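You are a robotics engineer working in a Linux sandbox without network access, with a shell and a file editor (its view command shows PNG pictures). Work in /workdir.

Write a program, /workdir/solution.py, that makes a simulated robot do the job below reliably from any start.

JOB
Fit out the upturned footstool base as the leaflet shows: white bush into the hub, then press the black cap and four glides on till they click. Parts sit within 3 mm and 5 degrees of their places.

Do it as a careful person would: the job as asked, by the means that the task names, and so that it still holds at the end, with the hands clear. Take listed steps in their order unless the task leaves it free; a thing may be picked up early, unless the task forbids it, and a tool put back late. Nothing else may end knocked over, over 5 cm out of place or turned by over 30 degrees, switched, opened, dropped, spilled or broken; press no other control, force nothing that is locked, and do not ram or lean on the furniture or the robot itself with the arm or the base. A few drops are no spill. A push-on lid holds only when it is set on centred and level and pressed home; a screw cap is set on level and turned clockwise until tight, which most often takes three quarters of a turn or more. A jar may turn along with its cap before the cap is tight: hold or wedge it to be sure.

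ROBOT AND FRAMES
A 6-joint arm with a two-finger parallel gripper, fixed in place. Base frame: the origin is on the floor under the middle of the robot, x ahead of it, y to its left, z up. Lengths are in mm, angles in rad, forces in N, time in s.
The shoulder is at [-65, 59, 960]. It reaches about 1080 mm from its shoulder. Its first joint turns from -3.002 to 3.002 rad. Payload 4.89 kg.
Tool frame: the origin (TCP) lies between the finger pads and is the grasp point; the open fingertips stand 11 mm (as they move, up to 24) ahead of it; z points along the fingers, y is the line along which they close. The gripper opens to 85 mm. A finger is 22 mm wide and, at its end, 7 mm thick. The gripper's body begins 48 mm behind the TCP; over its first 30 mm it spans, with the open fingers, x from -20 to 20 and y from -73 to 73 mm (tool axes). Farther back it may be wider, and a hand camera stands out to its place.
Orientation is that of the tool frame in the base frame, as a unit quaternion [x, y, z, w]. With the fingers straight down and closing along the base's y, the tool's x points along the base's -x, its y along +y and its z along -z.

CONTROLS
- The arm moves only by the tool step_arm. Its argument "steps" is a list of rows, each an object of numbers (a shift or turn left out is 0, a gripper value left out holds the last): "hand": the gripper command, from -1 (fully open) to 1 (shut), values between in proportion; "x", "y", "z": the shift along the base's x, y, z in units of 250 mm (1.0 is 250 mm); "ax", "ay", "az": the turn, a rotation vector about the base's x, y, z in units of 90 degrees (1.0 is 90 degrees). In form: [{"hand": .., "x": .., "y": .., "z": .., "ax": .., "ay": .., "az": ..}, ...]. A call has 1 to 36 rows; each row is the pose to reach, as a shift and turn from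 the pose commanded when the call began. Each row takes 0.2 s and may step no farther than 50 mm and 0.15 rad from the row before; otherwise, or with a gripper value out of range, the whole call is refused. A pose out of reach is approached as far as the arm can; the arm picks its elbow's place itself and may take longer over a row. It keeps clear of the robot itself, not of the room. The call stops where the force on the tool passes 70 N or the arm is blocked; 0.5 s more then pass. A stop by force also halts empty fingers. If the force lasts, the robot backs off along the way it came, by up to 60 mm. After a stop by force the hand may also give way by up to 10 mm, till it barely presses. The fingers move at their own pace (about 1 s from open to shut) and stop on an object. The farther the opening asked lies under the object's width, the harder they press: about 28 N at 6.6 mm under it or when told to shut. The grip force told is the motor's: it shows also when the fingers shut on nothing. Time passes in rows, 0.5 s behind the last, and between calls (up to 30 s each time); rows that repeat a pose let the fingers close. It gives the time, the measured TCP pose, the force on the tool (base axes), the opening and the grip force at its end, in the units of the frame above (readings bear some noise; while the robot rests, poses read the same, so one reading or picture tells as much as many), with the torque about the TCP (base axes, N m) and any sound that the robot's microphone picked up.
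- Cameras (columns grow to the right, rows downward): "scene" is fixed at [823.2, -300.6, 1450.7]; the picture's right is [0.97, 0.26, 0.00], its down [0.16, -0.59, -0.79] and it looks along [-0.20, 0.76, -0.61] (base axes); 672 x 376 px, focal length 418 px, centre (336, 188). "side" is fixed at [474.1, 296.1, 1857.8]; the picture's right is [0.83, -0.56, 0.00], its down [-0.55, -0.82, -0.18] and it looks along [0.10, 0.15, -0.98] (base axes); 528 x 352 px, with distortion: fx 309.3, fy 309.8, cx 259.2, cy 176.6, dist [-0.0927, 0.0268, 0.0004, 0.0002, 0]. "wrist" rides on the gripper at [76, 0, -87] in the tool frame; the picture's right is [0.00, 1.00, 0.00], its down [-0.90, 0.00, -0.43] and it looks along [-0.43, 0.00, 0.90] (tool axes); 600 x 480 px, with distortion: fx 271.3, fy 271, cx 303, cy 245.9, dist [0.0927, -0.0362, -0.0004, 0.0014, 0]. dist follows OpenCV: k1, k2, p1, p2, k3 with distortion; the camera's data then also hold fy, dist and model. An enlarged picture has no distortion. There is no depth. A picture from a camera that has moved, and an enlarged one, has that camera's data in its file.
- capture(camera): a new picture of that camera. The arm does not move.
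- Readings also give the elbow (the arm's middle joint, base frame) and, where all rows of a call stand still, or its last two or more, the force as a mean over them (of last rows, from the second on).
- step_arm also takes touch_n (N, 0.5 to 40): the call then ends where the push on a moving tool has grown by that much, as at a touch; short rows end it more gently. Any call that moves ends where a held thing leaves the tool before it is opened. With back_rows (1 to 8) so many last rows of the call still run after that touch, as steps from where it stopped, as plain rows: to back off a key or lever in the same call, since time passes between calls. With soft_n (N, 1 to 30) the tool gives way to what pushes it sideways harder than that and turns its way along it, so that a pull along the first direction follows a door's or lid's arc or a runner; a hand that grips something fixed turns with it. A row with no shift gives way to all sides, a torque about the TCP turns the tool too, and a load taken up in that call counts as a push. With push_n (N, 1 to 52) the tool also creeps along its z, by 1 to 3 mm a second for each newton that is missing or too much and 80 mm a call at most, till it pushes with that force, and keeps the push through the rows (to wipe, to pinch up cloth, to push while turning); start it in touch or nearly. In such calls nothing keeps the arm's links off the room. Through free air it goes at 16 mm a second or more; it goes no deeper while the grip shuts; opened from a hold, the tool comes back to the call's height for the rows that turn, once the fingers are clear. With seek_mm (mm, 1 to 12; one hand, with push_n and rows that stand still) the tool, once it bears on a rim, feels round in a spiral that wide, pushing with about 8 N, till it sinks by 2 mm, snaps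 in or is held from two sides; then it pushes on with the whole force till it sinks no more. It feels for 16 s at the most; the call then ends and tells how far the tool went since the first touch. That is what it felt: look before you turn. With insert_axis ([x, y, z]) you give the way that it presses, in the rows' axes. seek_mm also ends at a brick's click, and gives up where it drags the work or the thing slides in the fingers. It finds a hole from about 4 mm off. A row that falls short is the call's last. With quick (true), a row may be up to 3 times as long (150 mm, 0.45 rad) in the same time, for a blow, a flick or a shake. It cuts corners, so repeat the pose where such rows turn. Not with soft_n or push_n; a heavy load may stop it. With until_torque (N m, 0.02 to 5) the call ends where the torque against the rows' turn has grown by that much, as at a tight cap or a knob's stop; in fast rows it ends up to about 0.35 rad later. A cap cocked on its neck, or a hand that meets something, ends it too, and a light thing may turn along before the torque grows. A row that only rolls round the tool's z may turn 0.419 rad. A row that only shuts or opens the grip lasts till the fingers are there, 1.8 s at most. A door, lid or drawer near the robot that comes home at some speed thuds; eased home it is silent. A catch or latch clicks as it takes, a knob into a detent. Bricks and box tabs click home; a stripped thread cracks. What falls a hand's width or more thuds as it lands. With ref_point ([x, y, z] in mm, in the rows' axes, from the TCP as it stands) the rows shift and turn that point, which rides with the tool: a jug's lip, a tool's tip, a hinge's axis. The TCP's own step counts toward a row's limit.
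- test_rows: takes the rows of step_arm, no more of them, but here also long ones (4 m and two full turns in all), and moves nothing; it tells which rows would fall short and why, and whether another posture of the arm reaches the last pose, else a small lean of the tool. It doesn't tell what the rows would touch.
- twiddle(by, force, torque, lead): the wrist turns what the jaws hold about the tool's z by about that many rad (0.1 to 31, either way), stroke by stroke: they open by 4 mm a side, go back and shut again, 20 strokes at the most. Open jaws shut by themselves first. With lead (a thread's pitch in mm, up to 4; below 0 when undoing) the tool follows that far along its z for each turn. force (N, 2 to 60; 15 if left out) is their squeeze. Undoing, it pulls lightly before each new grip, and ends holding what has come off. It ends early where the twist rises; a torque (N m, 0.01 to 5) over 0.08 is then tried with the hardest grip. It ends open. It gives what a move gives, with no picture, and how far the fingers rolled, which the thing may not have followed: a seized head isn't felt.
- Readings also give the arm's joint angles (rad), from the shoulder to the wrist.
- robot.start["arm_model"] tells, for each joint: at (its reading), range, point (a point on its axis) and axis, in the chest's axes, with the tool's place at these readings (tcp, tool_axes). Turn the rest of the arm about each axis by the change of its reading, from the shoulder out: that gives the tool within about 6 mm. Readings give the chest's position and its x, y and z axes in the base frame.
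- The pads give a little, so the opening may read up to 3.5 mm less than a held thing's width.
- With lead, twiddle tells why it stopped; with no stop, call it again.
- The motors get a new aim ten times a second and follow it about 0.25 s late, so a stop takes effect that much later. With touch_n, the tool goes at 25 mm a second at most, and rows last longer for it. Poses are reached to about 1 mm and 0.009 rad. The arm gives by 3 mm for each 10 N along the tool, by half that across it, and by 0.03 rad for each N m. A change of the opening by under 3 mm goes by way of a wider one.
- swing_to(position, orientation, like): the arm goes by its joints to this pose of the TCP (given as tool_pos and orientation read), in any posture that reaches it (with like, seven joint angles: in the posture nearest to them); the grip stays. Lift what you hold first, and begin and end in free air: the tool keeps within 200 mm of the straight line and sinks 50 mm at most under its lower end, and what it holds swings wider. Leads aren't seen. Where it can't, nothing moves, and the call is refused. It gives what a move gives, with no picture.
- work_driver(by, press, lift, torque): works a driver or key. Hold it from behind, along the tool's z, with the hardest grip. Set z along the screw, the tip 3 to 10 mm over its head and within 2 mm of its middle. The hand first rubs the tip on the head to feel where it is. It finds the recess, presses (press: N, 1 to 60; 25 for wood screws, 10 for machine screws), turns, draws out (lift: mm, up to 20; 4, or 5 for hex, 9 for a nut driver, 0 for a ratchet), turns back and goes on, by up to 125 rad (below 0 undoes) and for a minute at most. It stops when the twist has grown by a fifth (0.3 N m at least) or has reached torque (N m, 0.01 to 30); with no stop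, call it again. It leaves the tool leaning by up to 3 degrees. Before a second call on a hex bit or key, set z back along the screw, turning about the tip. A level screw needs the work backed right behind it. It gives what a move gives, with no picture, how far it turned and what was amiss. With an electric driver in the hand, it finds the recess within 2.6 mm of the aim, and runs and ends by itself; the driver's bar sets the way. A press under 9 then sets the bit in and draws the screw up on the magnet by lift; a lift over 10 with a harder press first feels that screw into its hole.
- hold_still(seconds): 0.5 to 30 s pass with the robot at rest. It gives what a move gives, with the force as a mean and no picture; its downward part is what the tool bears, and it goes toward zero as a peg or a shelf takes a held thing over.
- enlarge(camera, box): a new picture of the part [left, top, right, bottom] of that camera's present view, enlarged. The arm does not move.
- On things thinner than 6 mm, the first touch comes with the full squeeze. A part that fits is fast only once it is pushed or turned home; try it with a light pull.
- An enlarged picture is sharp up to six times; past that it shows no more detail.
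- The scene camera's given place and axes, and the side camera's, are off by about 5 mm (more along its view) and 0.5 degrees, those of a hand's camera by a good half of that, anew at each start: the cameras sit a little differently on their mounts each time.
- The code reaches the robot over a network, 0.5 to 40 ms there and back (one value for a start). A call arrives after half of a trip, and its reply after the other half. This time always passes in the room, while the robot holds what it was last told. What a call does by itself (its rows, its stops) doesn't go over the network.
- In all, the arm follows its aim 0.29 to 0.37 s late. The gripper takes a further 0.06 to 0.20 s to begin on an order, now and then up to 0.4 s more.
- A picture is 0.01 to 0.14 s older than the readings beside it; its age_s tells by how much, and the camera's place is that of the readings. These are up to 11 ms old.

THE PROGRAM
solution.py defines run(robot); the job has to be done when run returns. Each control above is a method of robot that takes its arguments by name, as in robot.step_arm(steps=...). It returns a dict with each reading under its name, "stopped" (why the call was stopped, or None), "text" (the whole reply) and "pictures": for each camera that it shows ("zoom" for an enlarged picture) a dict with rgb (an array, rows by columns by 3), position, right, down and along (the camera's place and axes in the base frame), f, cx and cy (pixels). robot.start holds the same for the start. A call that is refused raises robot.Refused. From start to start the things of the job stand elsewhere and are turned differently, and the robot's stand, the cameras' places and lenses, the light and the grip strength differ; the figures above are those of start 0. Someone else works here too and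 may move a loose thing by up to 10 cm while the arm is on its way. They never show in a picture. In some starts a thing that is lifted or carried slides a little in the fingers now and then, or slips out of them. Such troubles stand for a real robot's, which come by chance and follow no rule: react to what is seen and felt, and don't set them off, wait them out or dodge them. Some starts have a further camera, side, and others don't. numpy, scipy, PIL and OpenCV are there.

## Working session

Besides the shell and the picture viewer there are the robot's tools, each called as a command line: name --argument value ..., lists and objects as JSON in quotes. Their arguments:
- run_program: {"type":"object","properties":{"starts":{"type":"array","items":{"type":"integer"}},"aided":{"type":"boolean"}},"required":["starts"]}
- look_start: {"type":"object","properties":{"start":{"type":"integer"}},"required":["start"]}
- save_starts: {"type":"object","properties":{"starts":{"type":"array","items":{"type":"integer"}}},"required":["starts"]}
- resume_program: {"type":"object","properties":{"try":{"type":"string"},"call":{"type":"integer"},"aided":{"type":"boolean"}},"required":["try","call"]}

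Start 0 reads:
time_s: 0.0
tool_pos: [165.2, 535.4, 1130.9]
orientation: [0.0, 1.0, 0.0, 0.0]
force: [1.0, 0.4, -0.5]
moment: [0.0, 0.01, -0.01]
grip_width: 85.3
grasp_force: 0.1
joint angles: [1.129, 0.087, 0.0, 1.51, 1.597, 1.571, 1.127]
elbow: [69.6, 37.8, 1384.9]
chest position: [0.1, -0.2, 960.0]
chest axes: [[1.0, 0.0, 0.0], [0.0, 1.0, 0.0], [0.0, 0.0, 1.0]]
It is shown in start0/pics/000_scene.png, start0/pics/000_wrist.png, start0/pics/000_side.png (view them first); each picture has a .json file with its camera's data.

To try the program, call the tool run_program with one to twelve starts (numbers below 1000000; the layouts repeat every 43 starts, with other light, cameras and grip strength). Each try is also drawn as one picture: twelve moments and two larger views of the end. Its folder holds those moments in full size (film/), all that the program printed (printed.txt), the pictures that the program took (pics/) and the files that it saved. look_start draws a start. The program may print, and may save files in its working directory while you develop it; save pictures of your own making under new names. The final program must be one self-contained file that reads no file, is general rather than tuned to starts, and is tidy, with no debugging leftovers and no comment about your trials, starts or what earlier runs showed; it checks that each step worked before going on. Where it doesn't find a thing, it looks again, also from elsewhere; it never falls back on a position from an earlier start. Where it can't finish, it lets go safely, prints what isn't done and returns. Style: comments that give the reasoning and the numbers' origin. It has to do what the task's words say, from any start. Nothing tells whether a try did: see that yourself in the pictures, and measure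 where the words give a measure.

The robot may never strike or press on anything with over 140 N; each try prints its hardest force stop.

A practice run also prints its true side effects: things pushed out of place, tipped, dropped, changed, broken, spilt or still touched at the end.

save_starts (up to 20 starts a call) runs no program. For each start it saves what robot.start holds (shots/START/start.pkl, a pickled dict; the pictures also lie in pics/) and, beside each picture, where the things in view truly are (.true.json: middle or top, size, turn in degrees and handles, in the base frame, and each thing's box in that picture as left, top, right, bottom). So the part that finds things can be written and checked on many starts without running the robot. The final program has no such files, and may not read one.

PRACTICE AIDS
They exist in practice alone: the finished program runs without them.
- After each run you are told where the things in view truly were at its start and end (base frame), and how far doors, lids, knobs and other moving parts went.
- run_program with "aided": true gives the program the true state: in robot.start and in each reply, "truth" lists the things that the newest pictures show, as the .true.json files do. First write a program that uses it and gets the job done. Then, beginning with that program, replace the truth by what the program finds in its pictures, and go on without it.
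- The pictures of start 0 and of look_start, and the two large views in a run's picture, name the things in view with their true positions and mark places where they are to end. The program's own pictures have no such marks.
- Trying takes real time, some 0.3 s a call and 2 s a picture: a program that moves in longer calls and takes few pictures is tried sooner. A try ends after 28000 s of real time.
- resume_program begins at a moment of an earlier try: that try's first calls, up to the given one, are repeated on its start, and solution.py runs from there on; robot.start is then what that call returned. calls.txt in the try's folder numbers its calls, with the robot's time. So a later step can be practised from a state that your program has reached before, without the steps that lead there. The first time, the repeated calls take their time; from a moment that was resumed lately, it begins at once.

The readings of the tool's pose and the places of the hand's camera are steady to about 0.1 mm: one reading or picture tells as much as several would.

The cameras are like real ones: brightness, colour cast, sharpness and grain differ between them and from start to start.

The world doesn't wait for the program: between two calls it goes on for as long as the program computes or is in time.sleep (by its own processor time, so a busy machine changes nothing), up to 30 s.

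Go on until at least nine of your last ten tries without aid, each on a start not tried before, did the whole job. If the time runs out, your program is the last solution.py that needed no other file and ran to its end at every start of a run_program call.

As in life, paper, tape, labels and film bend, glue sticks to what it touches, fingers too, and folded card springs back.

```bash
cd /workdir; ls -laR . | head -50; for f in start0/pics/*.json; do echo $f; cat $f; echo; done; nproc; python3 -V
```

```text
.:
total 16
drwxr-xr-x  4 agent agent 4096 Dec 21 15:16 .
drwxr-xr-x 22 root  root  4096 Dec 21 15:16 ..
drwxr-xr-x  2 agent agent 4096 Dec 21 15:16 pics
drwxr-xr-x  3 agent agent 4096 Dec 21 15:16 start0

./pics:
total 8
drwxr-xr-x 2 agent agent 4096 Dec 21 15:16 .
drwxr-xr-x 4 agent agent 4096 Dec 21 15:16 ..

./start0:
total 12
drwxr-xr-x 3 agent agent 4096 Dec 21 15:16 .
drwxr-xr-x 4 agent agent 4096 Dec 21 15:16 ..
drwxr-xr-x 2 agent agent 4096 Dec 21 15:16 pics

./start0/pics:
total 924
drwxr-xr-x 2 agent agent   4096 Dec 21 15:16 .
drwxr-xr-x 3 agent agent   4096 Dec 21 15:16 ..
-rw-r--r-- 1 agent agent    196 Jan  1  1970 000_scene.json
-rw-r--r-- 1 agent agent 316805 Jan  1  1970 000_scene.png
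-rw-r--r-- 1 agent agent    273 Jan  1  1970 000_side.json
-rw-r--r-- 1 agent agent 259772 Jan  1  1970 000_side.png
-rw-r--r-- 1 agent agent    266 Jan  1  1970 000_wrist.json
-rw-r--r-- 1 agent agent 341795 Jan  1  1970 000_wrist.png
start0/pics/000_scene.json
{"position": [823.2, -300.6, 1450.7], "right": [0.9669, 0.2552, 0.0], "down": [0.1566, -0.5935, -0.7894], "along": [-0.2014, 0.7633, -0.6138], "f": 418.5, "cx": 336.0, "cy": 188.0, "age_s": 0.018}
start0/pics/000_side.json
{"position": [474.1, 296.1, 1857.8], "right": [0.8287, -0.5596, 0.0], "down": [-0.5505, -0.8153, -0.1794], "along": [0.1004, 0.1487, -0.9838], "f": 309.3, "cx": 259.2, "cy": 176.6, "fy": 309.8, "dist": [-0.0927, 0.0268, 0.0004, 0.0002, 0], "model": "radial", "age_s": 0.02}
start0/pics/000_wrist.json
{"position": [89.3, 536.1, 1217.3], "right": [-0.0, 1.0, 0.0011], "down": [0.902, -0.0004, 0.4316], "along": [0.4316, 0.001, -0.902], "f": 271.3, "cx": 303.0, "cy": 245.9, "fy": 271.0, "dist": [0.0927, -0.0362, -0.0004, 0.0014, 0], "model": "radial", "age_s": 0.039}
2
Python 3.13.15
```

View /workdir/start0/pics/000_scene.png

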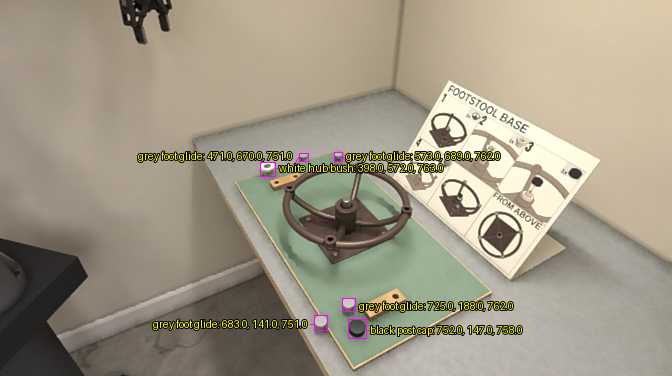

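View /workdir/start0/pics/000_wrist.png

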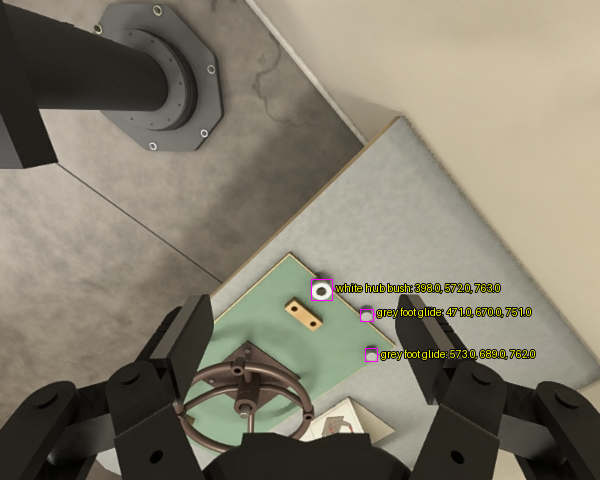

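View /workdir/start0/pics/000_side.png

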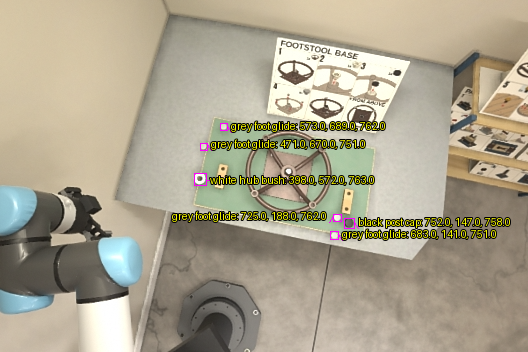

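save_starts --starts '[0,1,2,3,4,5,6,7,8,9,10,11,12,13,14,15,16,17,18,19]'

```text
shots/0: start.pkl, pics/000_scene.true.json, pics/000_wrist.true.json, pics/000_side.true.json
shots/1: start.pkl, pics/000_scene.true.json, pics/000_wrist.true.json, pics/000_side.true.json
shots/2: start.pkl, pics/000_scene.true.json, pics/000_wrist.true.json, pics/000_side.true.json
shots/3: start.pkl, pics/000_scene.true.json, pics/000_wrist.true.json, pics/000_side.true.json
shots/4: start.pkl, pics/000_scene.true.json, pics/000_wrist.true.json, pics/000_side.true.json
shots/5: start.pkl, pics/000_scene.true.json, pics/000_wrist.true.json, pics/000_side.true.json
shots/6: start.pkl, pics/000_scene.true.json, pics/000_wrist.true.json, pics/000_side.true.json
shots/7: start.pkl, pics/000_scene.true.json, pics/000_wrist.true.json, pics/000_side.true.json
shots/8: start.pkl, pics/000_scene.true.json, pics/000_wrist.true.json, pics/000_side.true.json
shots/9: start.pkl, pics/000_scene.true.json, pics/000_wrist.true.json, pics/000_side.true.json
shots/10: start.pkl, pics/000_scene.true.json, pics/000_wrist.true.json, pics/000_side.true.json
shots/11: start.pkl, pics/000_scene.true.json, pics/000_wrist.true.json, pics/000_side.true.json
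shots/12: start.pkl, pics/000_scene.true.json, pics/000_wrist.true.json, pics/000_side.true.json
shots/13: start.pkl, pics/000_scene.true.json, pics/000_wrist.true.json, pics/000_side.true.json
shots/14: start.pkl, pics/000_scene.true.json, pics/000_wrist.true.json, pics/000_side.true.json
shots/15: start.pkl, pics/000_scene.true.json, pics/000_wrist.true.json, pics/000_side.true.json
shots/16: start.pkl, pics/000_scene.true.json, pics/000_wrist.true.json, pics/000_side.true.json
shots/17: start.pkl, pics/000_scene.true.json, pics/000_wrist.true.json, pics/000_side.true.json
shots/18: start.pkl, pics/000_scene.true.json, pics/000_wrist.true.json, pics/000_side.true.json
shots/19: start.pkl, pics/000_scene.true.json, pics/000_wrist.true.json, pics/000_side.true.json
```

```bash
cd /workdir; ls -R shots | head -40; cat shots/0/pics/*scene.true.json
```

```text
shots:
0
1
10
11
12
13
14
15
16
17
18
19
2
3
4
5
6
7
8
9

shots/0:
pics
start.pkl

shots/0/pics:
000_scene.json
000_scene.png
000_scene.true.json
000_side.json
000_side.png
000_side.true.json
000_wrist.json
000_wrist.png
000_wrist.true.json

shots/1:
pics
start.pkl
{"time_s": 0.0, "things": [{"name": "white hub bush", "centre": [398.0, 572.0, 763.0], "size": [40.0, 40.0, 24.0], "yaw": -116.0, "tilt": 0, "foot_top_z": [751.0, 775.0], "box": [260, 162, 275, 176]}, {"name": "black post cap", "centre": [752.0, 147.0, 758.0], "size": [32.0, 32.0, 14.0], "yaw": -68.0, "tilt": 0, "foot_top_z": [751.0, 765.0], "box": [348, 319, 366, 338]}, {"name": "grey foot glide", "centre": [471.0, 670.0, 751.0], "size": [25.0, 25.0, 22.0], "yaw": 3.0, "tilt": 0, "foot_top_z": [740.0, 762.0], "box": [299, 153, 308, 161]}, {"name": "grey foot glide", "centre": [573.0, 689.0, 762.0], "size": [25.0, 25.0, 22.0], "yaw": -68.0, "tilt": 0, "foot_top_z":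 [751.0, 773.0], "box": [334, 152, 342, 161]}, {"name": "grey foot glide", "centre": [725.0, 188.0, 762.0], "size": [25.0, 25.0, 22.0], "yaw": 122.0, "tilt": 0, "foot_top_z": [751.0, 773.0], "box": [342, 298, 355, 311]}, {"name": "grey foot glide", "centre": [683.0, 141.0, 751.0], "size": [25.0, 25.0, 22.0], "yaw": -3.0, "tilt": 0, "foot_top_z": [740.0, 762.0], "box": [314, 315, 327, 330]}]}
```

```bash
cd /workdir; python3 -c "
import pickle, json, numpy as np
d=pickle.load(open('shots/0/start.pkl','rb'))
for k,v in d.items():
    if k=='pictures':
        for c,p in v.items(): print(c,{a:(b if a!='rgb' else b.shape) for a,b in p.items()})
    else: print(k,':',v)
for i in range(20):
    d=pickle.load(open(f'shots/{i}/start.pkl','rb'))
    print(i,d['tool_pos'],d['orientation'],list(d['pictures']),d['chest_position'] if 'chest_position' in d else '', [ (p['rgb'].shape,p['f']) for p in d['pictures'].values()])
    for t in json.load(open(f'shots/{i}/pics/000_scene.true.json'))['things']: print('    ',t['name'],t['centre'],t['size'],t['tilt'],t['foot_top_z'])
"
python3 -c "
from PIL import Image
for cam,W,H in (('scene',672,376),):
  for k in range(2):
    im=Image.new('RGB',(W*3,H*4))
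    for i in range(10):
        a=Image.open(f'/workdir/shots/{k*10+i}/pics/000_{cam}.png'); a.thumbnail((W,H)); im.paste(a,((i%3)*W,(i//3)*H))
    im.save(f'/workdir/pics/m_{cam}{k}.png')
"
```

```text
stopped : None
text : time_s: 0.0
tool_pos: [165.2, 535.4, 1130.9]
orientation: [0.0, 1.0, 0.0, 0.0]
force: [1.0, 0.4, -0.5]
moment: [0.0, 0.01, -0.01]
grip_width: 85.3
grasp_force: 0.1
joint angles: [1.129, 0.087, 0.0, 1.51, 1.597, 1.571, 1.127]
elbow: [69.6, 37.8, 1384.9]
chest position: [0.1, -0.2, 960.0]
chest axes: [[1.0, 0.0, 0.0], [0.0, 1.0, 0.0], [0.0, 0.0, 1.0]]
time_s : 0.0
tool_pos : [165.2, 535.4, 1130.9]
orientation : [0.0, 1.0, 0.0, 0.0]
force : [1.0, 0.4, -0.5]
moment : [0.0, 0.01, -0.01]
grip_width : 85.3
grasp_force : 0.1
joint angles : [1.129, 0.087, 0.0, 1.51, 1.597, 1.571, 1.127]
elbow : [69.6, 37.8, 1384.9]
chest position : [0.1, -0.2, 960.0]
chest axes : [[1.0, 0.0, 0.0], [0.0, 1.0, 0.0], [0.0, 0.0, 1.0]]
scene {'position': array([ 823.2, -300.6, 1450.7]), 'right': array([0.9669, 0.2552, 0.    ]), 'down': array([ 0.1566, -0.5935, -0.7894]), 'along': array([-0.2014,  0.7633, -0.6138]), 'f': 418.5, 'cx': 336.0, 'cy': 188.0, 'age_s': 0.018, 'rgb': (376, 672, 3)}
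wrist {'position': array([  89.3,  536.1, 1217.3]), 'right': array([-0.    ,  1.    ,  0.0011]), 'down': array([ 9.020e-01, -4.000e-04,  4.316e-01]), 'along': array([ 0.4316,  0.001 , -0.902 ]), 'f': 271.3, 'cx': 303.0, 'cy': 245.9, 'fy': 271.0, 'dist': array([ 0.0927, -0.0362, -0.0004,  0.0014,  0.    ]), 'model': 'radial', 'age_s': 0.039, 'rgb': (480, 600, 3)}
side {'position': array([ 474.1,  296.1, 1857.8]), 'right': array([ 0.8287, -0.5596,  0.    ]), 'down': array([-0.5505, -0.8153, -0.1794]), 'along': array([ 0.1004,  0.1487, -0.9838]), 'f': 309.3, 'cx': 259.2, 'cy': 176.6, 'fy': 309.8, 'dist': array([-0.0927,  0.0268,  0.0004,  0.0002,  0.    ]), 'model': 'radial', 'age_s': 0.02, 'rgb': (352, 528, 3)}
arm_model : {'at': [1.12836, 0.08779, 0.0, 1.50954, 1.59733, 1.5708, 1.12836], 'range': [[-2.96706, 2.96706], [-1.65806, 1.95477], [0.0, 0.0], [0.03491, 2.86234], [-1.15192, 4.76475], [-2.96706, 2.96706], [-3.05433, 3.05433]], 'point': [[60.0, 0.0, 0.0], [-64.7, 59.1, 0.0], [-64.7, 59.1, 0.0], [69.6, 36.7, 423.4], [237.4, 390.8, 413.0], [122.6, 445.2, 413.0], [165.4, 535.5, 313.0]], 'axis': [[0.0, 0.0, 1.0], [-0.9037, 0.4281, 0.0], [0.0, 0.0, 0.0], [-0.9037, 0.4281, 0.0], [0.9037, -0.4281, 0.0], [-0.4281, -0.9037, 0.0], [-0.0001, 0.0, -1.0]], 'slides': [False, False, False, False, False, False, False], 'tcp': [165.4, 535.5, 170.9], 'tool_axes': [[-1.0, 0.0, 0.0001], [0.0, 1.0, 0.0], [-0.0001, 0.0, -1.0]]}
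0 [165.2, 535.4, 1130.9] [0.0, 1.0, 0.0, 0.0] ['scene', 'wrist', 'side']  [((376, 672, 3), 418.5), ((480, 600, 3), 271.3), ((352, 528, 3), 309.3)]
     white hub bush [398.0, 572.0, 763.0] [40.0, 40.0, 24.0] 0 [751.0, 775.0]
     black post cap [752.0, 147.0, 758.0] [32.0, 32.0, 14.0] 0 [751.0, 765.0]
     grey foot glide [471.0, 670.0, 751.0] [25.0, 25.0, 22.0] 0 [740.0, 762.0]
     grey foot glide [573.0, 689.0, 762.0] [25.0, 25.0, 22.0] 0 [751.0, 773.0]
     grey foot glide [725.0, 188.0, 762.0] [25.0, 25.0, 22.0] 0 [751.0, 773.0]
     grey foot glide [683.0, 141.0, 751.0] [25.0, 25.0, 22.0] 0 [740.0, 762.0]
1 [131.9, 515.0, 1056.9] [0.0, 1.0, 0.0, 0.0] ['scene', 'wrist', 'side']  [((376, 672, 3), 450.1), ((480, 600, 3), 271.3), ((352, 528, 3), 421.2)]
     white hub bush [494.0, 811.0, 763.0] [40.0, 40.0, 24.0] 0 [751.0, 775.0]
     black post cap [786.0, 271.0, 758.0] [32.0, 32.0, 14.0] 0 [751.0, 765.0]
     grey foot glide [375.0, 645.0, 763.0] [25.0, 25.0, 22.0] 95 [746.0, 781.0]
     grey foot glide [409.0, 718.0, 762.0] [25.0, 25.0, 22.0] 0 [751.0, 773.0]
     grey foot glide [852.0, 282.0, 751.0] [25.0, 25.0, 22.0] 0 [740.0, 762.0]
     grey foot glide [873.0, 453.0, 762.0] [25.0, 25.0, 22.0] 0 [751.0, 773.0]
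2 [137.9, 527.7, 1043.8] [0.0, 1.0, 0.0, 0.0] ['scene', 'wrist', 'side']  [((376, 672, 3), 516.5), ((480, 600, 3), 271.3), ((352, 528, 3), 359.5)]
     white hub bush [470.0, 494.0, 763.0] [40.0, 40.0, 24.0] 0 [751.0, 775.0]
     black post cap [974.0, 301.0, 758.0] [32.0, 32.0, 14.0] 0 [751.0, 765.0]
     grey foot glide [453.0, 648.0, 751.0] [25.0, 25.0, 22.0] 0 [740.0, 762.0]
     grey foot glide [622.0, 657.0, 762.0] [25.0, 25.0, 22.0] 0 [751.0, 773.0]
     grey foot glide [853.0, 295.0, 762.0] [25.0, 25.0, 22.0] 0 [751.0, 773.0]
     grey foot glide [898.0, 365.0, 762.0] [25.0, 25.0, 22.0] 0 [751.0, 773.0]
3 [451.6, -106.3, 1040.3] [0.0, 1.0, 0.0, 0.0] ['scene', 'wrist', 'side']  [((376, 672, 3), 429.8), ((480, 600, 3), 271.3), ((352, 528, 3), 293.0)]
     white hub bush [328.0, 400.0, 763.0] [40.0, 40.0, 24.0] 0 [751.0, 775.0]
     black post cap [835.0, 121.0, 758.0] [32.0, 32.0, 14.0] 0 [751.0, 765.0]
     grey foot glide [433.0, 492.0, 762.0] [25.0, 25.0, 22.0] 0 [751.0, 773.0]
     grey foot glide [573.0, 554.0, 762.0] [25.0, 25.0, 22.0] 0 [751.0, 773.0]
     grey foot glide [716.0, 108.0, 762.0] [25.0, 25.0, 22.0] 0 [751.0, 773.0]
     grey foot glide [753.0, 12.0, 762.0] [25.0, 25.0, 22.0] 0 [751.0, 773.0]
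4 [482.6, 222.0, 1135.9] [0.0, 1.0, 0.0, 0.001] ['scene', 'wrist', 'side']  [((376, 672, 3), 405.9), ((480, 600, 3), 271.3), ((352, 528, 3), 361.3)]
     white hub bush [553.0, 529.0, 763.0] [40.0, 40.0, 24.0] 0 [751.0, 775.0]
     black post cap [882.0, 162.0, 758.0] [32.0, 32.0, 14.0] 0 [751.0, 765.0]
     grey foot glide [486.0, 474.0, 762.0] [25.0, 25.0, 22.0] 0 [751.0, 773.0]
     grey foot glide [356.0, 462.0, 762.0] [25.0, 25.0, 22.0] 0 [751.0, 773.0]
     grey foot glide [802.0, 112.0, 762.0] [25.0, 25.0, 22.0] 0 [751.0, 773.0]
     grey foot glide [791.0, 170.0, 762.0] [25.0, 25.0, 22.0] 0 [751.0, 773.0]
     footstool base [629.0, 304.0, 799.0] [297.0, 297.0, 97.0] 0 [751.0, 848.0]
     footstool job board [629.0, 304.0, 753.0] [620.0, 340.0, 27.0] 0 [740.0, 767.0]
5 [469.9, 121.7, 1117.8] [0.0, 1.0, 0.0, 0.0] ['scene', 'wrist', 'side']  [((376, 672, 3), 411.3), ((480, 600, 3), 271.3), ((352, 528, 3), 413.3)]
     white hub bush [488.0, 648.0, 763.0] [40.0, 40.0, 24.0] 0 [751.0, 775.0]
     black post cap [822.0, 323.0, 758.0] [32.0, 32.0, 14.0] 0 [751.0, 765.0]
     grey foot glide [392.0, 682.0, 762.0] [25.0, 25.0, 22.0] 0 [751.0, 773.0]
     grey foot glide [454.0, 716.0, 762.0] [25.0, 25.0, 22.0] 0 [751.0, 773.0]
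     grey foot glide [703.0, 310.0, 762.0] [25.0, 25.0, 22.0] 0 [751.0, 773.0]
     grey foot glide [723.0, 174.0, 762.0] [25.0, 25.0, 22.0] 0 [751.0, 773.0]
6 [525.8, 194.2, 1097.5] [0.0, 1.0, 0.0, 0.0] ['scene', 'wrist', 'side']  [((376, 672, 3), 446.0), ((480, 600, 3), 271.3), ((352, 528, 3), 338.8)]
     white hub bush [578.0, 745.0, 763.0] [40.0, 40.0, 24.0] 0 [751.0, 775.0]
     black post cap [915.0, 460.0, 758.0] [32.0, 32.0, 14.0] 0 [751.0, 765.0]
     grey foot glide [352.0, 595.0, 762.0] [25.0, 25.0, 22.0] 0 [751.0, 773.0]
     grey foot glide [518.0, 790.0, 750.0] [25.0, 25.0, 22.0] 57 [732.0, 768.0]
     grey foot glide [727.0, 199.0, 762.0] [25.0, 25.0, 22.0] 0 [751.0, 773.0]
     grey foot glide [829.0, 278.0, 762.0] [25.0, 25.0, 22.0] 0 [751.0, 773.0]
     footstool base [665.0, 481.0, 799.0] [297.0, 297.0, 97.0] 0 [751.0, 848.0]
7 [613.8, -154.9, 1044.7] [0.0, 1.0, 0.0, 0.0] ['scene', 'wrist', 'side']  [((376, 672, 3), 482.6), ((480, 600, 3), 271.3), ((352, 528, 3), 438.2)]
     white hub bush [564.0, 559.0, 763.0] [40.0, 40.0, 24.0] 0 [751.0, 775.0]
     black post cap [891.0, 291.0, 758.0] [32.0, 32.0, 14.0] 0 [751.0, 765.0]
     grey foot glide [480.0, 433.0, 762.0] [25.0, 25.0, 22.0] 0 [751.0, 773.0]
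     grey foot glide [518.0, 619.0, 762.0] [25.0, 25.0, 22.0] 0 [751.0, 773.0]
     grey foot glide [739.0, 117.0, 762.0] [25.0, 25.0, 22.0] 0 [751.0, 773.0]
     grey foot glide [956.0, 283.0, 762.0] [25.0, 25.0, 22.0] 0 [751.0, 773.0]
8 [297.0, 551.8, 1078.6] [0.0, 1.0, 0.0, 0.0] ['scene', 'wrist', 'side']  [((376, 672, 3), 516.5), ((480, 600, 3), 271.3), ((352, 528, 3), 320.9)]
     white hub bush [441.0, 694.0, 763.0] [40.0, 40.0, 24.0] 0 [751.0, 775.0]
     black post cap [718.0, 210.0, 758.0] [32.0, 32.0, 14.0] 0 [751.0, 765.0]
     grey foot glide [315.0, 511.0, 762.0] [25.0, 25.0, 22.0] 0 [751.0, 773.0]
     grey foot glide [332.0, 623.0, 762.0] [25.0, 25.0, 22.0] 0 [751.0, 773.0]
     grey foot glide [742.0, 116.0, 751.0] [25.0, 25.0, 22.0] 180 [740.0, 762.0]
     grey foot glide [722.0, 303.0, 762.0] [25.0, 25.0, 22.0] 0 [751.0, 773.0]
     footstool base [559.0, 445.0, 799.0] [297.0, 297.0, 97.0] 0 [751.0, 848.0]
     footstool job board [559.0, 445.0, 753.0] [620.0, 340.0, 27.0] 0 [740.0, 767.0]
9 [402.7, 382.9, 1112.5] [0.0, 1.0, 0.0, 0.0] ['scene', 'wrist', 'side']  [((376, 672, 3), 438.7), ((480, 600, 3), 271.3), ((352, 528, 3), 303.5)]
     white hub bush [517.0, 650.0, 757.0] [40.0, 40.0, 24.0] 69 [734.0, 780.0]
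     black post cap [911.0, 155.0, 758.0] [32.0, 32.0, 14.0] 0 [751.0, 765.0]
     grey foot glide [412.0, 356.0, 762.0] [25.0, 25.0, 22.0] 0 [751.0, 773.0]
     grey foot glide [582.0, 583.0, 762.0] [25.0, 25.0, 22.0] 0 [751.0, 773.0]
     grey foot glide [915.0, 280.0, 762.0] [25.0, 25.0, 22.0] 0 [751.0, 773.0]
     grey foot glide [799.0, 215.0, 762.0] [25.0, 25.0, 22.0] 0 [751.0, 773.0]
     footstool base [665.0, 339.0, 799.0] [297.0, 297.0, 97.0] 0 [751.0, 848.0]
10 [534.2, 174.1, 1090.8] [0.0, 1.0, 0.0, 0.0] ['scene', 'wrist', 'side']  [((376, 672, 3), 418.7), ((480, 600, 3), 271.3), ((352, 528, 3), 331.8)]
     white hub bush [339.0, 583.0, 763.0] [40.0, 40.0, 24.0] 0 [751.0, 775.0]
     black post cap [914.0, 383.0, 758.0] [32.0, 32.0, 14.0] 0 [751.0, 765.0]
     grey foot glide [366.0, 475.0, 762.0] [25.0, 25.0, 22.0] 0 [751.0, 773.0]
     grey foot glide [442.0, 638.0, 763.0] [25.0, 25.0, 22.0] 95 [746.0, 781.0]
     grey foot glide [769.0, 206.0, 762.0] [25.0, 25.0, 22.0] 0 [751.0, 773.0]
     grey foot glide [825.0, 233.0, 762.0] [25.0, 25.0, 22.0] 0 [751.0, 773.0]
     footstool base [629.0, 445.0, 799.0] [297.0, 297.0, 97.0] 0 [751.0, 848.0]
     footstool job board [629.0, 445.0, 753.0] [620.0, 340.0, 27.0] 0 [740.0, 767.0]
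11 [560.3, -7.9, 1060.4] [0.0, 1.0, 0.0, 0.0] ['scene', 'wrist', 'side']  [((376, 672, 3), 476.5), ((480, 600, 3), 271.3), ((352, 528, 3), 439.0)]
     white hub bush [559.0, 713.0, 763.0] [40.0, 40.0, 24.0] 0 [751.0, 775.0]
     black post cap [873.0, 286.0, 758.0] [32.0, 32.0, 14.0] 0 [751.0, 765.0]
     grey foot glide [357.0, 510.0, 762.0] [25.0, 25.0, 22.0] 0 [751.0, 773.0]
     grey foot glide [374.0, 592.0, 762.0] [25.0, 25.0, 22.0] 0 [751.0, 773.0]
     grey foot glide [680.0, 198.0, 762.0] [25.0, 25.0, 22.0] 0 [751.0, 773.0]
     grey foot glide [816.0, 209.0, 762.0] [25.0, 25.0, 22.0] 0 [751.0, 773.0]
12 [88.9, 452.9, 1101.2] [0.0, 1.0, 0.0, 0.0] ['scene', 'wrist', 'side']  [((376, 672, 3), 516.5), ((480, 600, 3), 271.3), ((352, 528, 3), 359.4)]
     white hub bush [617.0, 645.0, 763.0] [40.0, 40.0, 24.0] 0 [751.0, 775.0]
     black post cap [776.0, 270.0, 758.0] [32.0, 32.0, 14.0] 0 [751.0, 765.0]
     grey foot glide [442.0, 381.0, 751.0] [25.0, 25.0, 22.0] 0 [740.0, 762.0]
     grey foot glide [380.0, 484.0, 762.0] [25.0, 25.0, 22.0] 0 [751.0, 773.0]
     grey foot glide [856.0, 330.0, 762.0] [25.0, 25.0, 22.0] 0 [751.0, 773.0]
     grey foot glide [896.0, 292.0, 762.0] [25.0, 25.0, 22.0] 0 [751.0, 773.0]
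13 [579.9, 6.8, 1034.2] [0.0, 1.0, 0.0, 0.0] ['scene', 'wrist', 'side']  [((376, 672, 3), 443.6), ((480, 600, 3), 271.3), ((352, 528, 3), 439.0)]
     white hub bush [483.0, 761.0, 757.0] [40.0, 40.0, 24.0] 70 [726.0, 787.0]
     black post cap [694.0, 205.0, 758.0] [32.0, 32.0, 14.0] 0 [751.0, 765.0]
     grey foot glide [571.0, 740.0, 762.0] [25.0, 25.0, 22.0] 0 [751.0, 773.0]
     grey foot glide [350.0, 497.0, 762.0] [25.0, 25.0, 22.0] 0 [751.0, 773.0]
     grey foot glide [739.0, 301.0, 762.0] [25.0, 25.0, 22.0] 0 [751.0, 773.0]
     grey foot glide [934.0, 358.0, 762.0] [25.0, 25.0, 22.0] 0 [751.0, 773.0]
14 [258.5, 357.1, 1137.0] [0.0, 1.0, 0.0, 0.0] ['scene', 'wrist', 'side']  [((376, 672, 3), 414.0), ((480, 600, 3), 271.3), ((352, 528, 3), 439.0)]
     white hub bush [515.0, 663.0, 763.0] [40.0, 40.0, 24.0] 0 [751.0, 775.0]
     black post cap [895.0, 287.0, 758.0] [32.0, 32.0, 14.0] 0 [751.0, 765.0]
     grey foot glide [441.0, 580.0, 762.0] [25.0, 25.0, 22.0] 0 [751.0, 773.0]
     grey foot glide [525.0, 551.0, 762.0] [25.0, 25.0, 22.0] 0 [751.0, 773.0]
     grey foot glide [852.0, 339.0, 762.0] [25.0, 25.0, 22.0] 0 [751.0, 773.0]
     grey foot glide [804.0, 217.0, 762.0] [25.0, 25.0, 22.0] 0 [751.0, 773.0]
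15 [519.3, 210.8, 1132.6] [0.0, 1.0, 0.0, 0.0] ['scene', 'wrist', 'side']  [((376, 672, 3), 508.4), ((480, 600, 3), 271.3), ((352, 528, 3), 289.7)]
     white hub bush [425.0, 508.0, 763.0] [40.0, 40.0, 24.0] 0 [751.0, 775.0]
     black post cap [634.0, 188.0, 754.0] [32.0, 32.0, 14.0] 33 [738.0, 770.0]
     grey foot glide [336.0, 528.0, 762.0] [25.0, 25.0, 22.0] 0 [751.0, 773.0]
     grey foot glide [330.0, 602.0, 751.0] [25.0, 25.0, 22.0] 0 [740.0, 762.0]
     grey foot glide [887.0, 248.0, 751.0] [25.0, 25.0, 22.0] 0 [740.0, 762.0]
     grey foot glide [703.0, 232.0, 762.0] [25.0, 25.0, 22.0] 0 [751.0, 773.0]
     footstool base [629.0, 445.0, 799.0] [297.0, 297.0, 97.0] 0 [751.0, 848.0]
16 [31.3, -518.4, 1131.3] [0.0, 1.0, 0.0, 0.0] ['scene', 'wrist', 'side']  [((376, 672, 3), 467.5), ((480, 600, 3), 271.3), ((352, 528, 3), 439.0)]
     white hub bush [713.0, -449.0, 763.0] [40.0, 40.0, 24.0] 0 [751.0, 775.0]
     black post cap [205.0, -607.0, 758.0] [32.0, 32.0, 14.0] 0 [751.0, 765.0]
     grey foot glide [625.0, -488.0, 762.0] [25.0, 25.0, 22.0] 0 [751.0, 773.0]
     grey foot glide [616.0, -436.0, 762.0] [25.0, 25.0, 22.0] 0 [751.0, 773.0]
     grey foot glide [229.0, -555.0, 762.0] [25.0, 25.0, 22.0] 0 [751.0, 773.0]
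     grey foot glide [111.0, -438.0, 762.0] [25.0, 25.0, 22.0] 0 [751.0, 773.0]
17 [560.4, 2.1, 1106.3] [0.0, 1.0, 0.0, 0.0] ['scene', 'wrist', 'side']  [((376, 672, 3), 450.9), ((480, 600, 3), 271.3), ((352, 528, 3), 375.1)]
     white hub bush [526.0, 617.0, 763.0] [40.0, 40.0, 24.0] 0 [751.0, 775.0]
     black post cap [735.0, 59.0, 758.0] [32.0, 32.0, 14.0] 0 [751.0, 765.0]
     grey foot glide [370.0, 400.0, 762.0] [25.0, 25.0, 22.0] 0 [751.0, 773.0]
     grey foot glide [375.0, 490.0, 761.0] [25.0, 25.0, 22.0] 57 [743.0, 779.0]
     grey foot glide [773.0, 254.0, 762.0] [25.0, 25.0, 22.0] 0 [751.0, 773.0]
     grey foot glide [820.0, 170.0, 762.0] [25.0, 25.0, 22.0] 0 [751.0, 773.0]
18 [245.0, 567.8, 1086.0] [0.0, 1.0, 0.0, 0.0] ['scene', 'wrist', 'side']  [((376, 672, 3), 516.5), ((480, 600, 3), 271.3), ((352, 528, 3), 420.1)]
     white hub bush [552.0, 627.0, 763.0] [40.0, 40.0, 24.0] 0 [751.0, 775.0]
     black post cap [758.0, 311.0, 758.0] [32.0, 32.0, 14.0] 0 [751.0, 765.0]
     grey foot glide [501.0, 710.0, 762.0] [25.0, 25.0, 22.0] 0 [751.0, 773.0]
     grey foot glide [573.0, 677.0, 762.0] [25.0, 25.0, 22.0] 0 [751.0, 773.0]
     grey foot glide [878.0, 239.0, 751.0] [25.0, 25.0, 22.0] 0 [740.0, 762.0]
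     grey foot glide [897.0, 312.0, 762.0] [25.0, 25.0, 22.0] 0 [751.0, 773.0]
19 [192.3, 509.3, 1113.3] [0.0, 1.0, 0.0, 0.0] ['scene', 'wrist', 'side']  [((376, 672, 3), 439.6), ((480, 600, 3), 271.3), ((352, 528, 3), 439.0)]
     white hub bush [413.0, 587.0, 763.0] [40.0, 40.0, 24.0] 0 [751.0, 775.0]
     black post cap [812.0, 386.0, 758.0] [32.0, 32.0, 14.0] 0 [751.0, 765.0]
     grey foot glide [329.0, 629.0, 762.0] [25.0, 25.0, 22.0] 0 [751.0, 773.0]
     grey foot glide [544.0, 783.0, 762.0] [25.0, 25.0, 22.0] 0 [751.0, 773.0]
     grey foot glide [861.0, 434.0, 762.0] [25.0, 25.0, 22.0] 0 [751.0, 773.0]
     grey foot glide [938.0, 418.0, 762.0] [25.0, 25.0, 22.0] 0 [751.0, 773.0]
```

View /workdir/pics/m_scene0.png

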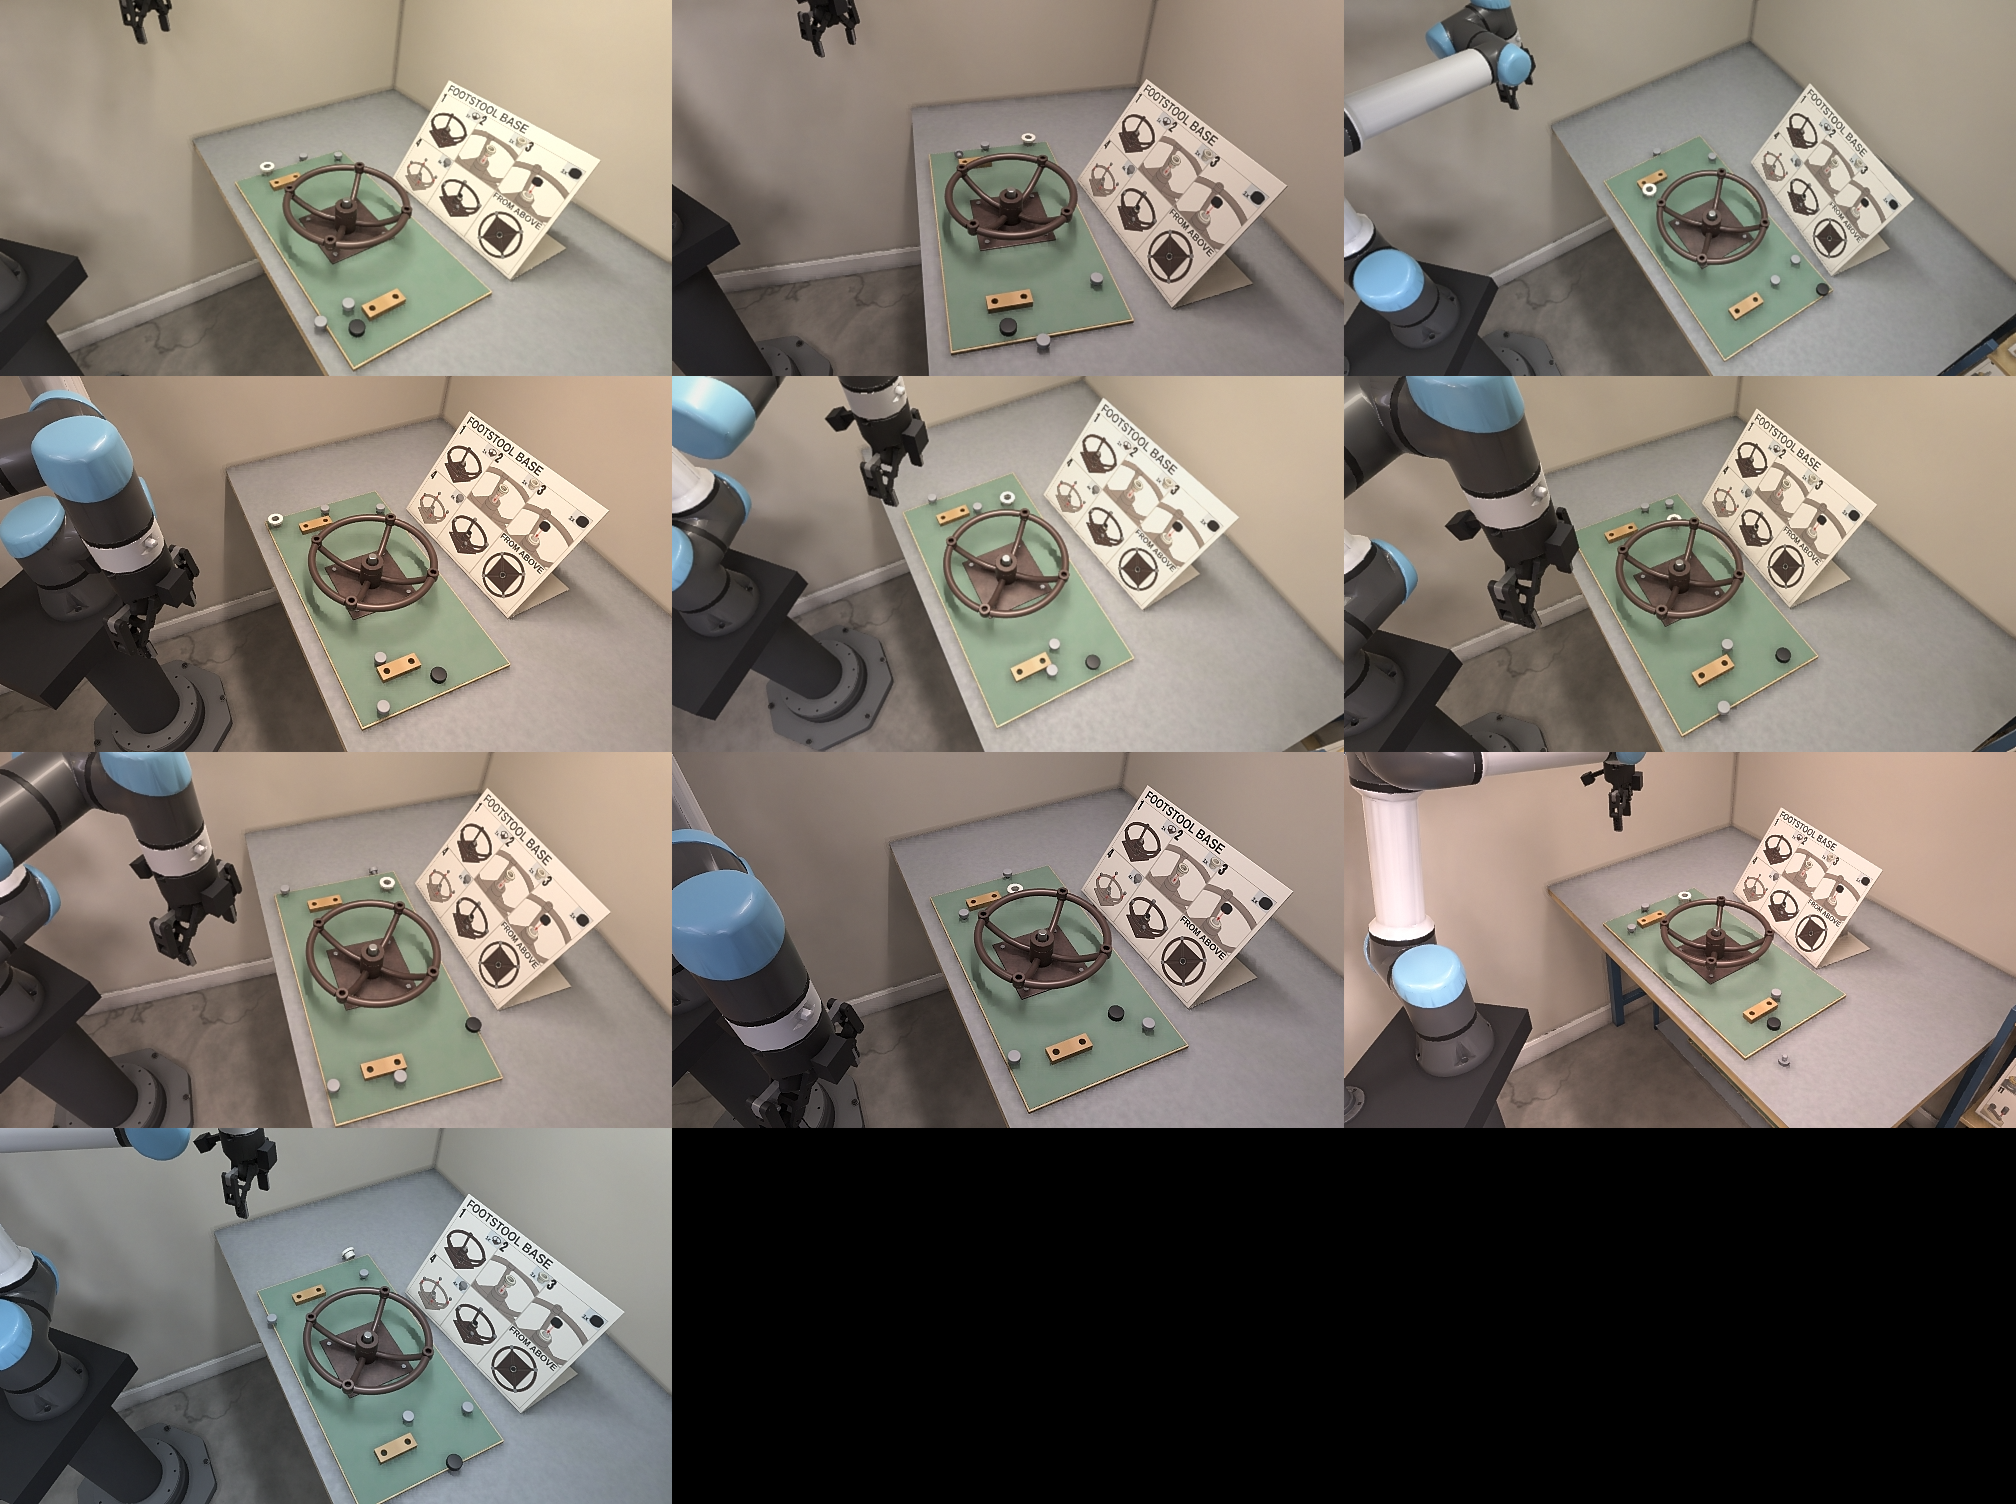

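View /workdir/pics/m_scene1.png

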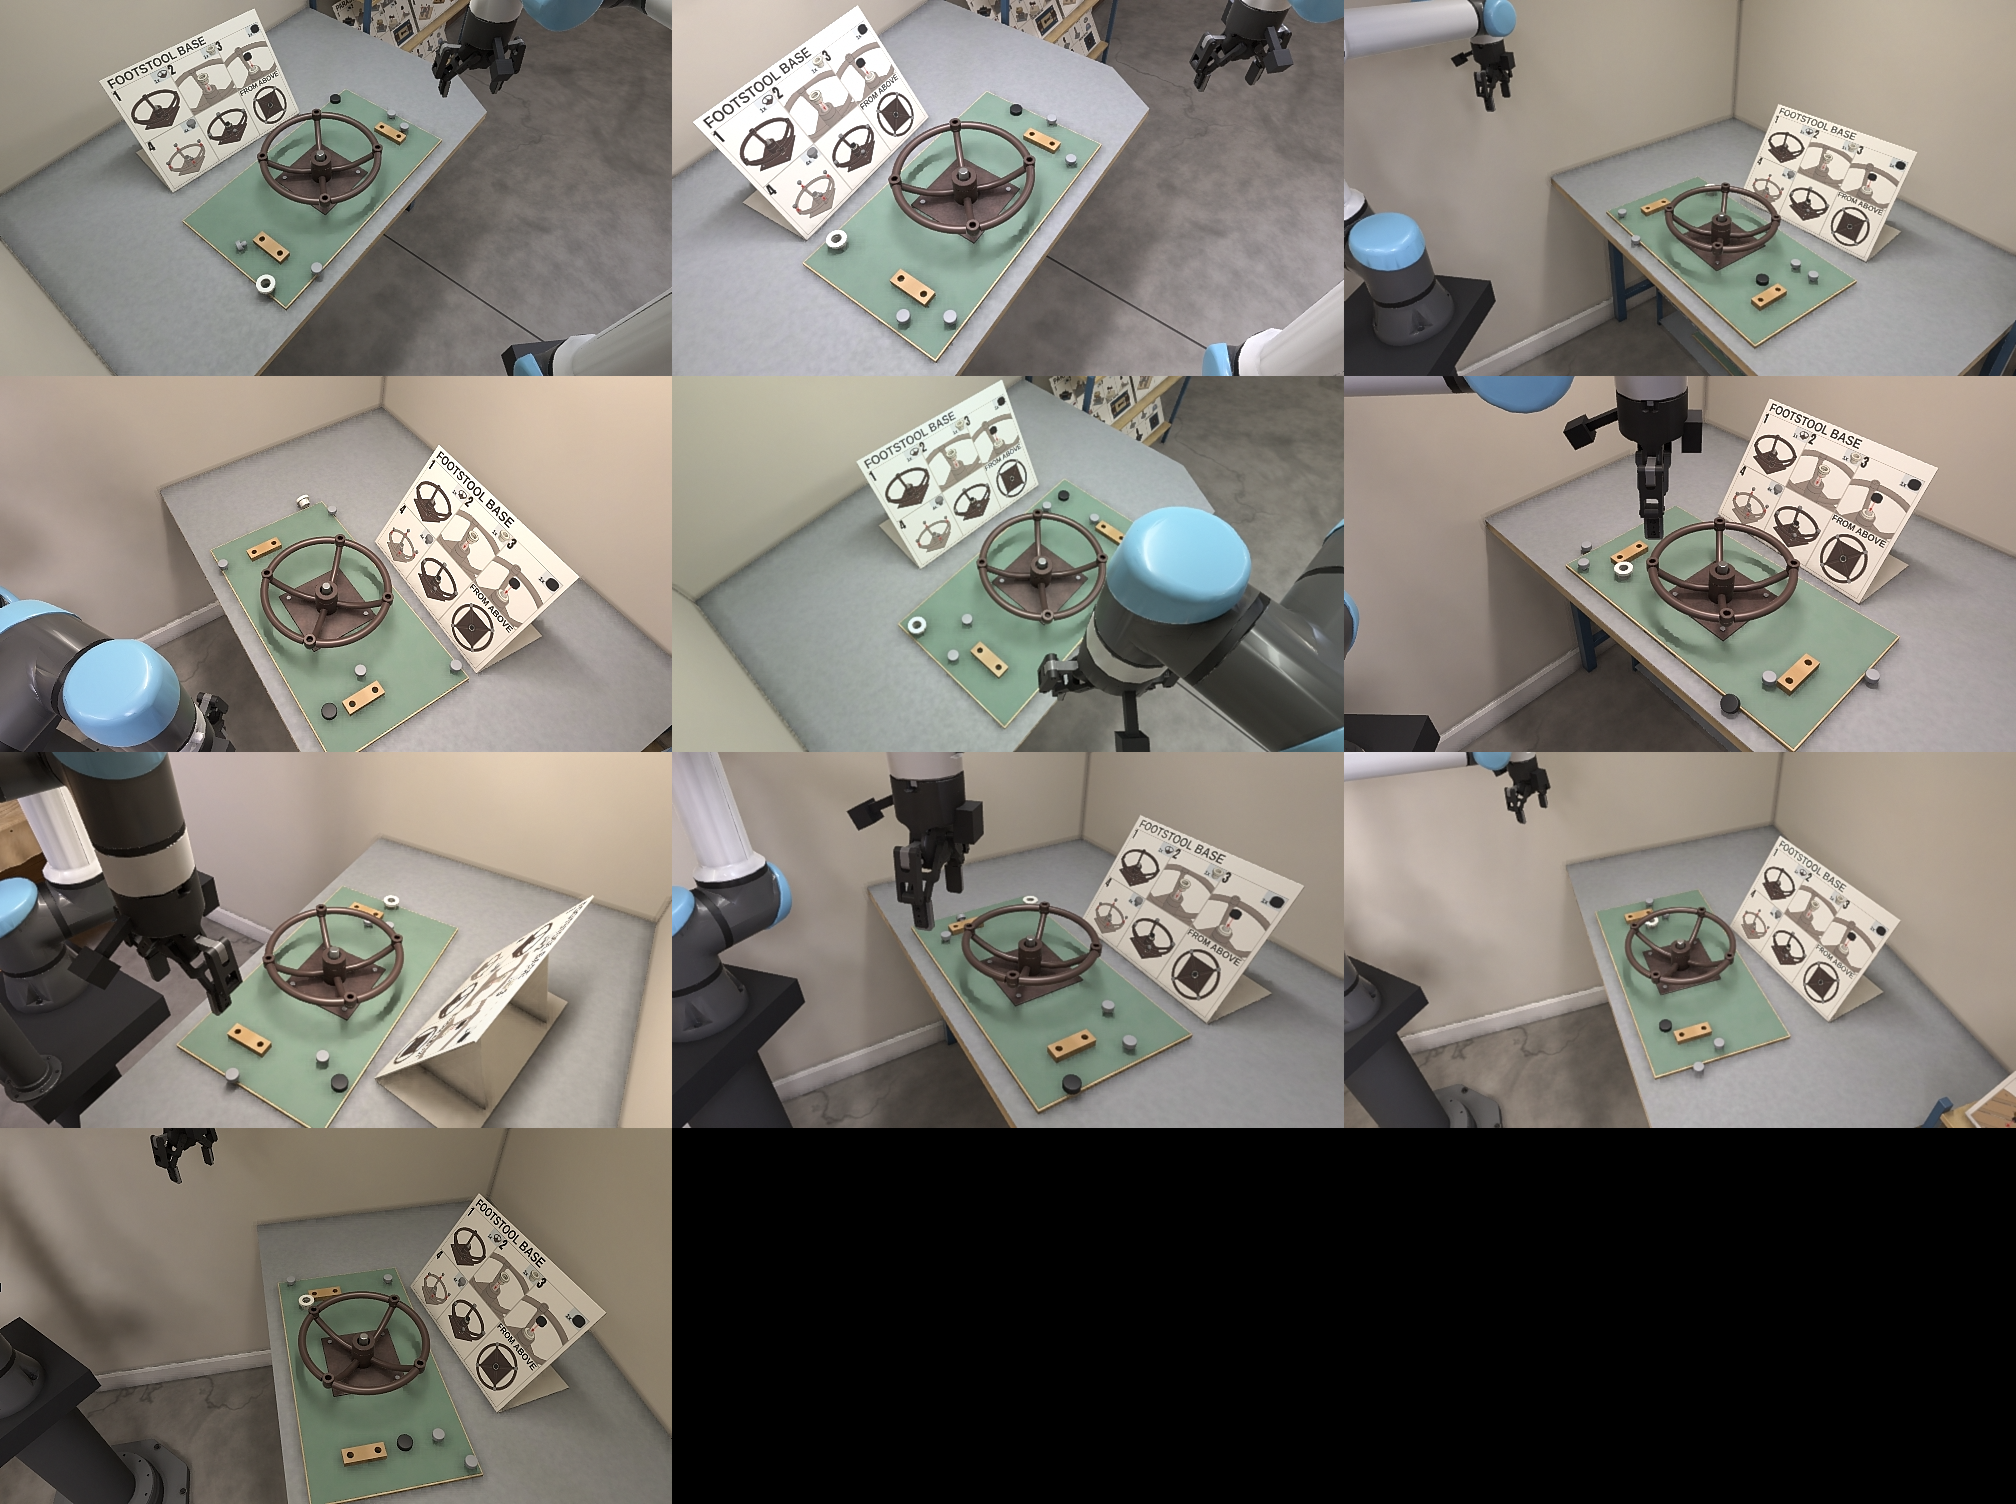

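save_starts --starts '[20,21,22,23,24,25,26,27,28,29,30,31,32,33,34,35,36,37,38,39]'

```text
shots/20: start.pkl, pics/000_scene.true.json, pics/000_wrist.true.json, pics/000_side.true.json
shots/21: start.pkl, pics/000_scene.true.json, pics/000_wrist.true.json, pics/000_side.true.json
shots/22: start.pkl, pics/000_scene.true.json, pics/000_wrist.true.json, pics/000_side.true.json
shots/23: start.pkl, pics/000_scene.true.json, pics/000_wrist.true.json, pics/000_side.true.json
shots/24: start.pkl, pics/000_scene.true.json, pics/000_wrist.true.json, pics/000_side.true.json
shots/25: start.pkl, pics/000_scene.true.json, pics/000_wrist.true.json, pics/000_side.true.json
shots/26: start.pkl, pics/000_scene.true.json, pics/000_wrist.true.json, pics/000_side.true.json
shots/27: start.pkl, pics/000_scene.true.json, pics/000_wrist.true.json, pics/000_side.true.json
shots/28: start.pkl, pics/000_scene.true.json, pics/000_wrist.true.json, pics/000_side.true.json
shots/29: start.pkl, pics/000_scene.true.json, pics/000_wrist.true.json, pics/000_side.true.json
shots/30: start.pkl, pics/000_scene.true.json, pics/000_wrist.true.json, pics/000_side.true.json
shots/31: start.pkl, pics/000_scene.true.json, pics/000_wrist.true.json, pics/000_side.true.json
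shots/32: start.pkl, pics/000_scene.true.json, pics/000_wrist.true.json, pics/000_side.true.json
shots/33: start.pkl, pics/000_scene.true.json, pics/000_wrist.true.json, pics/000_side.true.json
shots/34: start.pkl, pics/000_scene.true.json, pics/000_wrist.true.json, pics/000_side.true.json
shots/35: start.pkl, pics/000_scene.true.json, pics/000_wrist.true.json, pics/000_side.true.json
shots/36: start.pkl, pics/000_scene.true.json, pics/000_wrist.true.json, pics/000_side.true.json
shots/37: start.pkl, pics/000_scene.true.json, pics/000_wrist.true.json, pics/000_side.true.json
shots/38: start.pkl, pics/000_scene.true.json, pics/000_wrist.true.json, pics/000_side.true.json
shots/39: start.pkl, pics/000_scene.true.json, pics/000_wrist.true.json, pics/000_side.true.json
```

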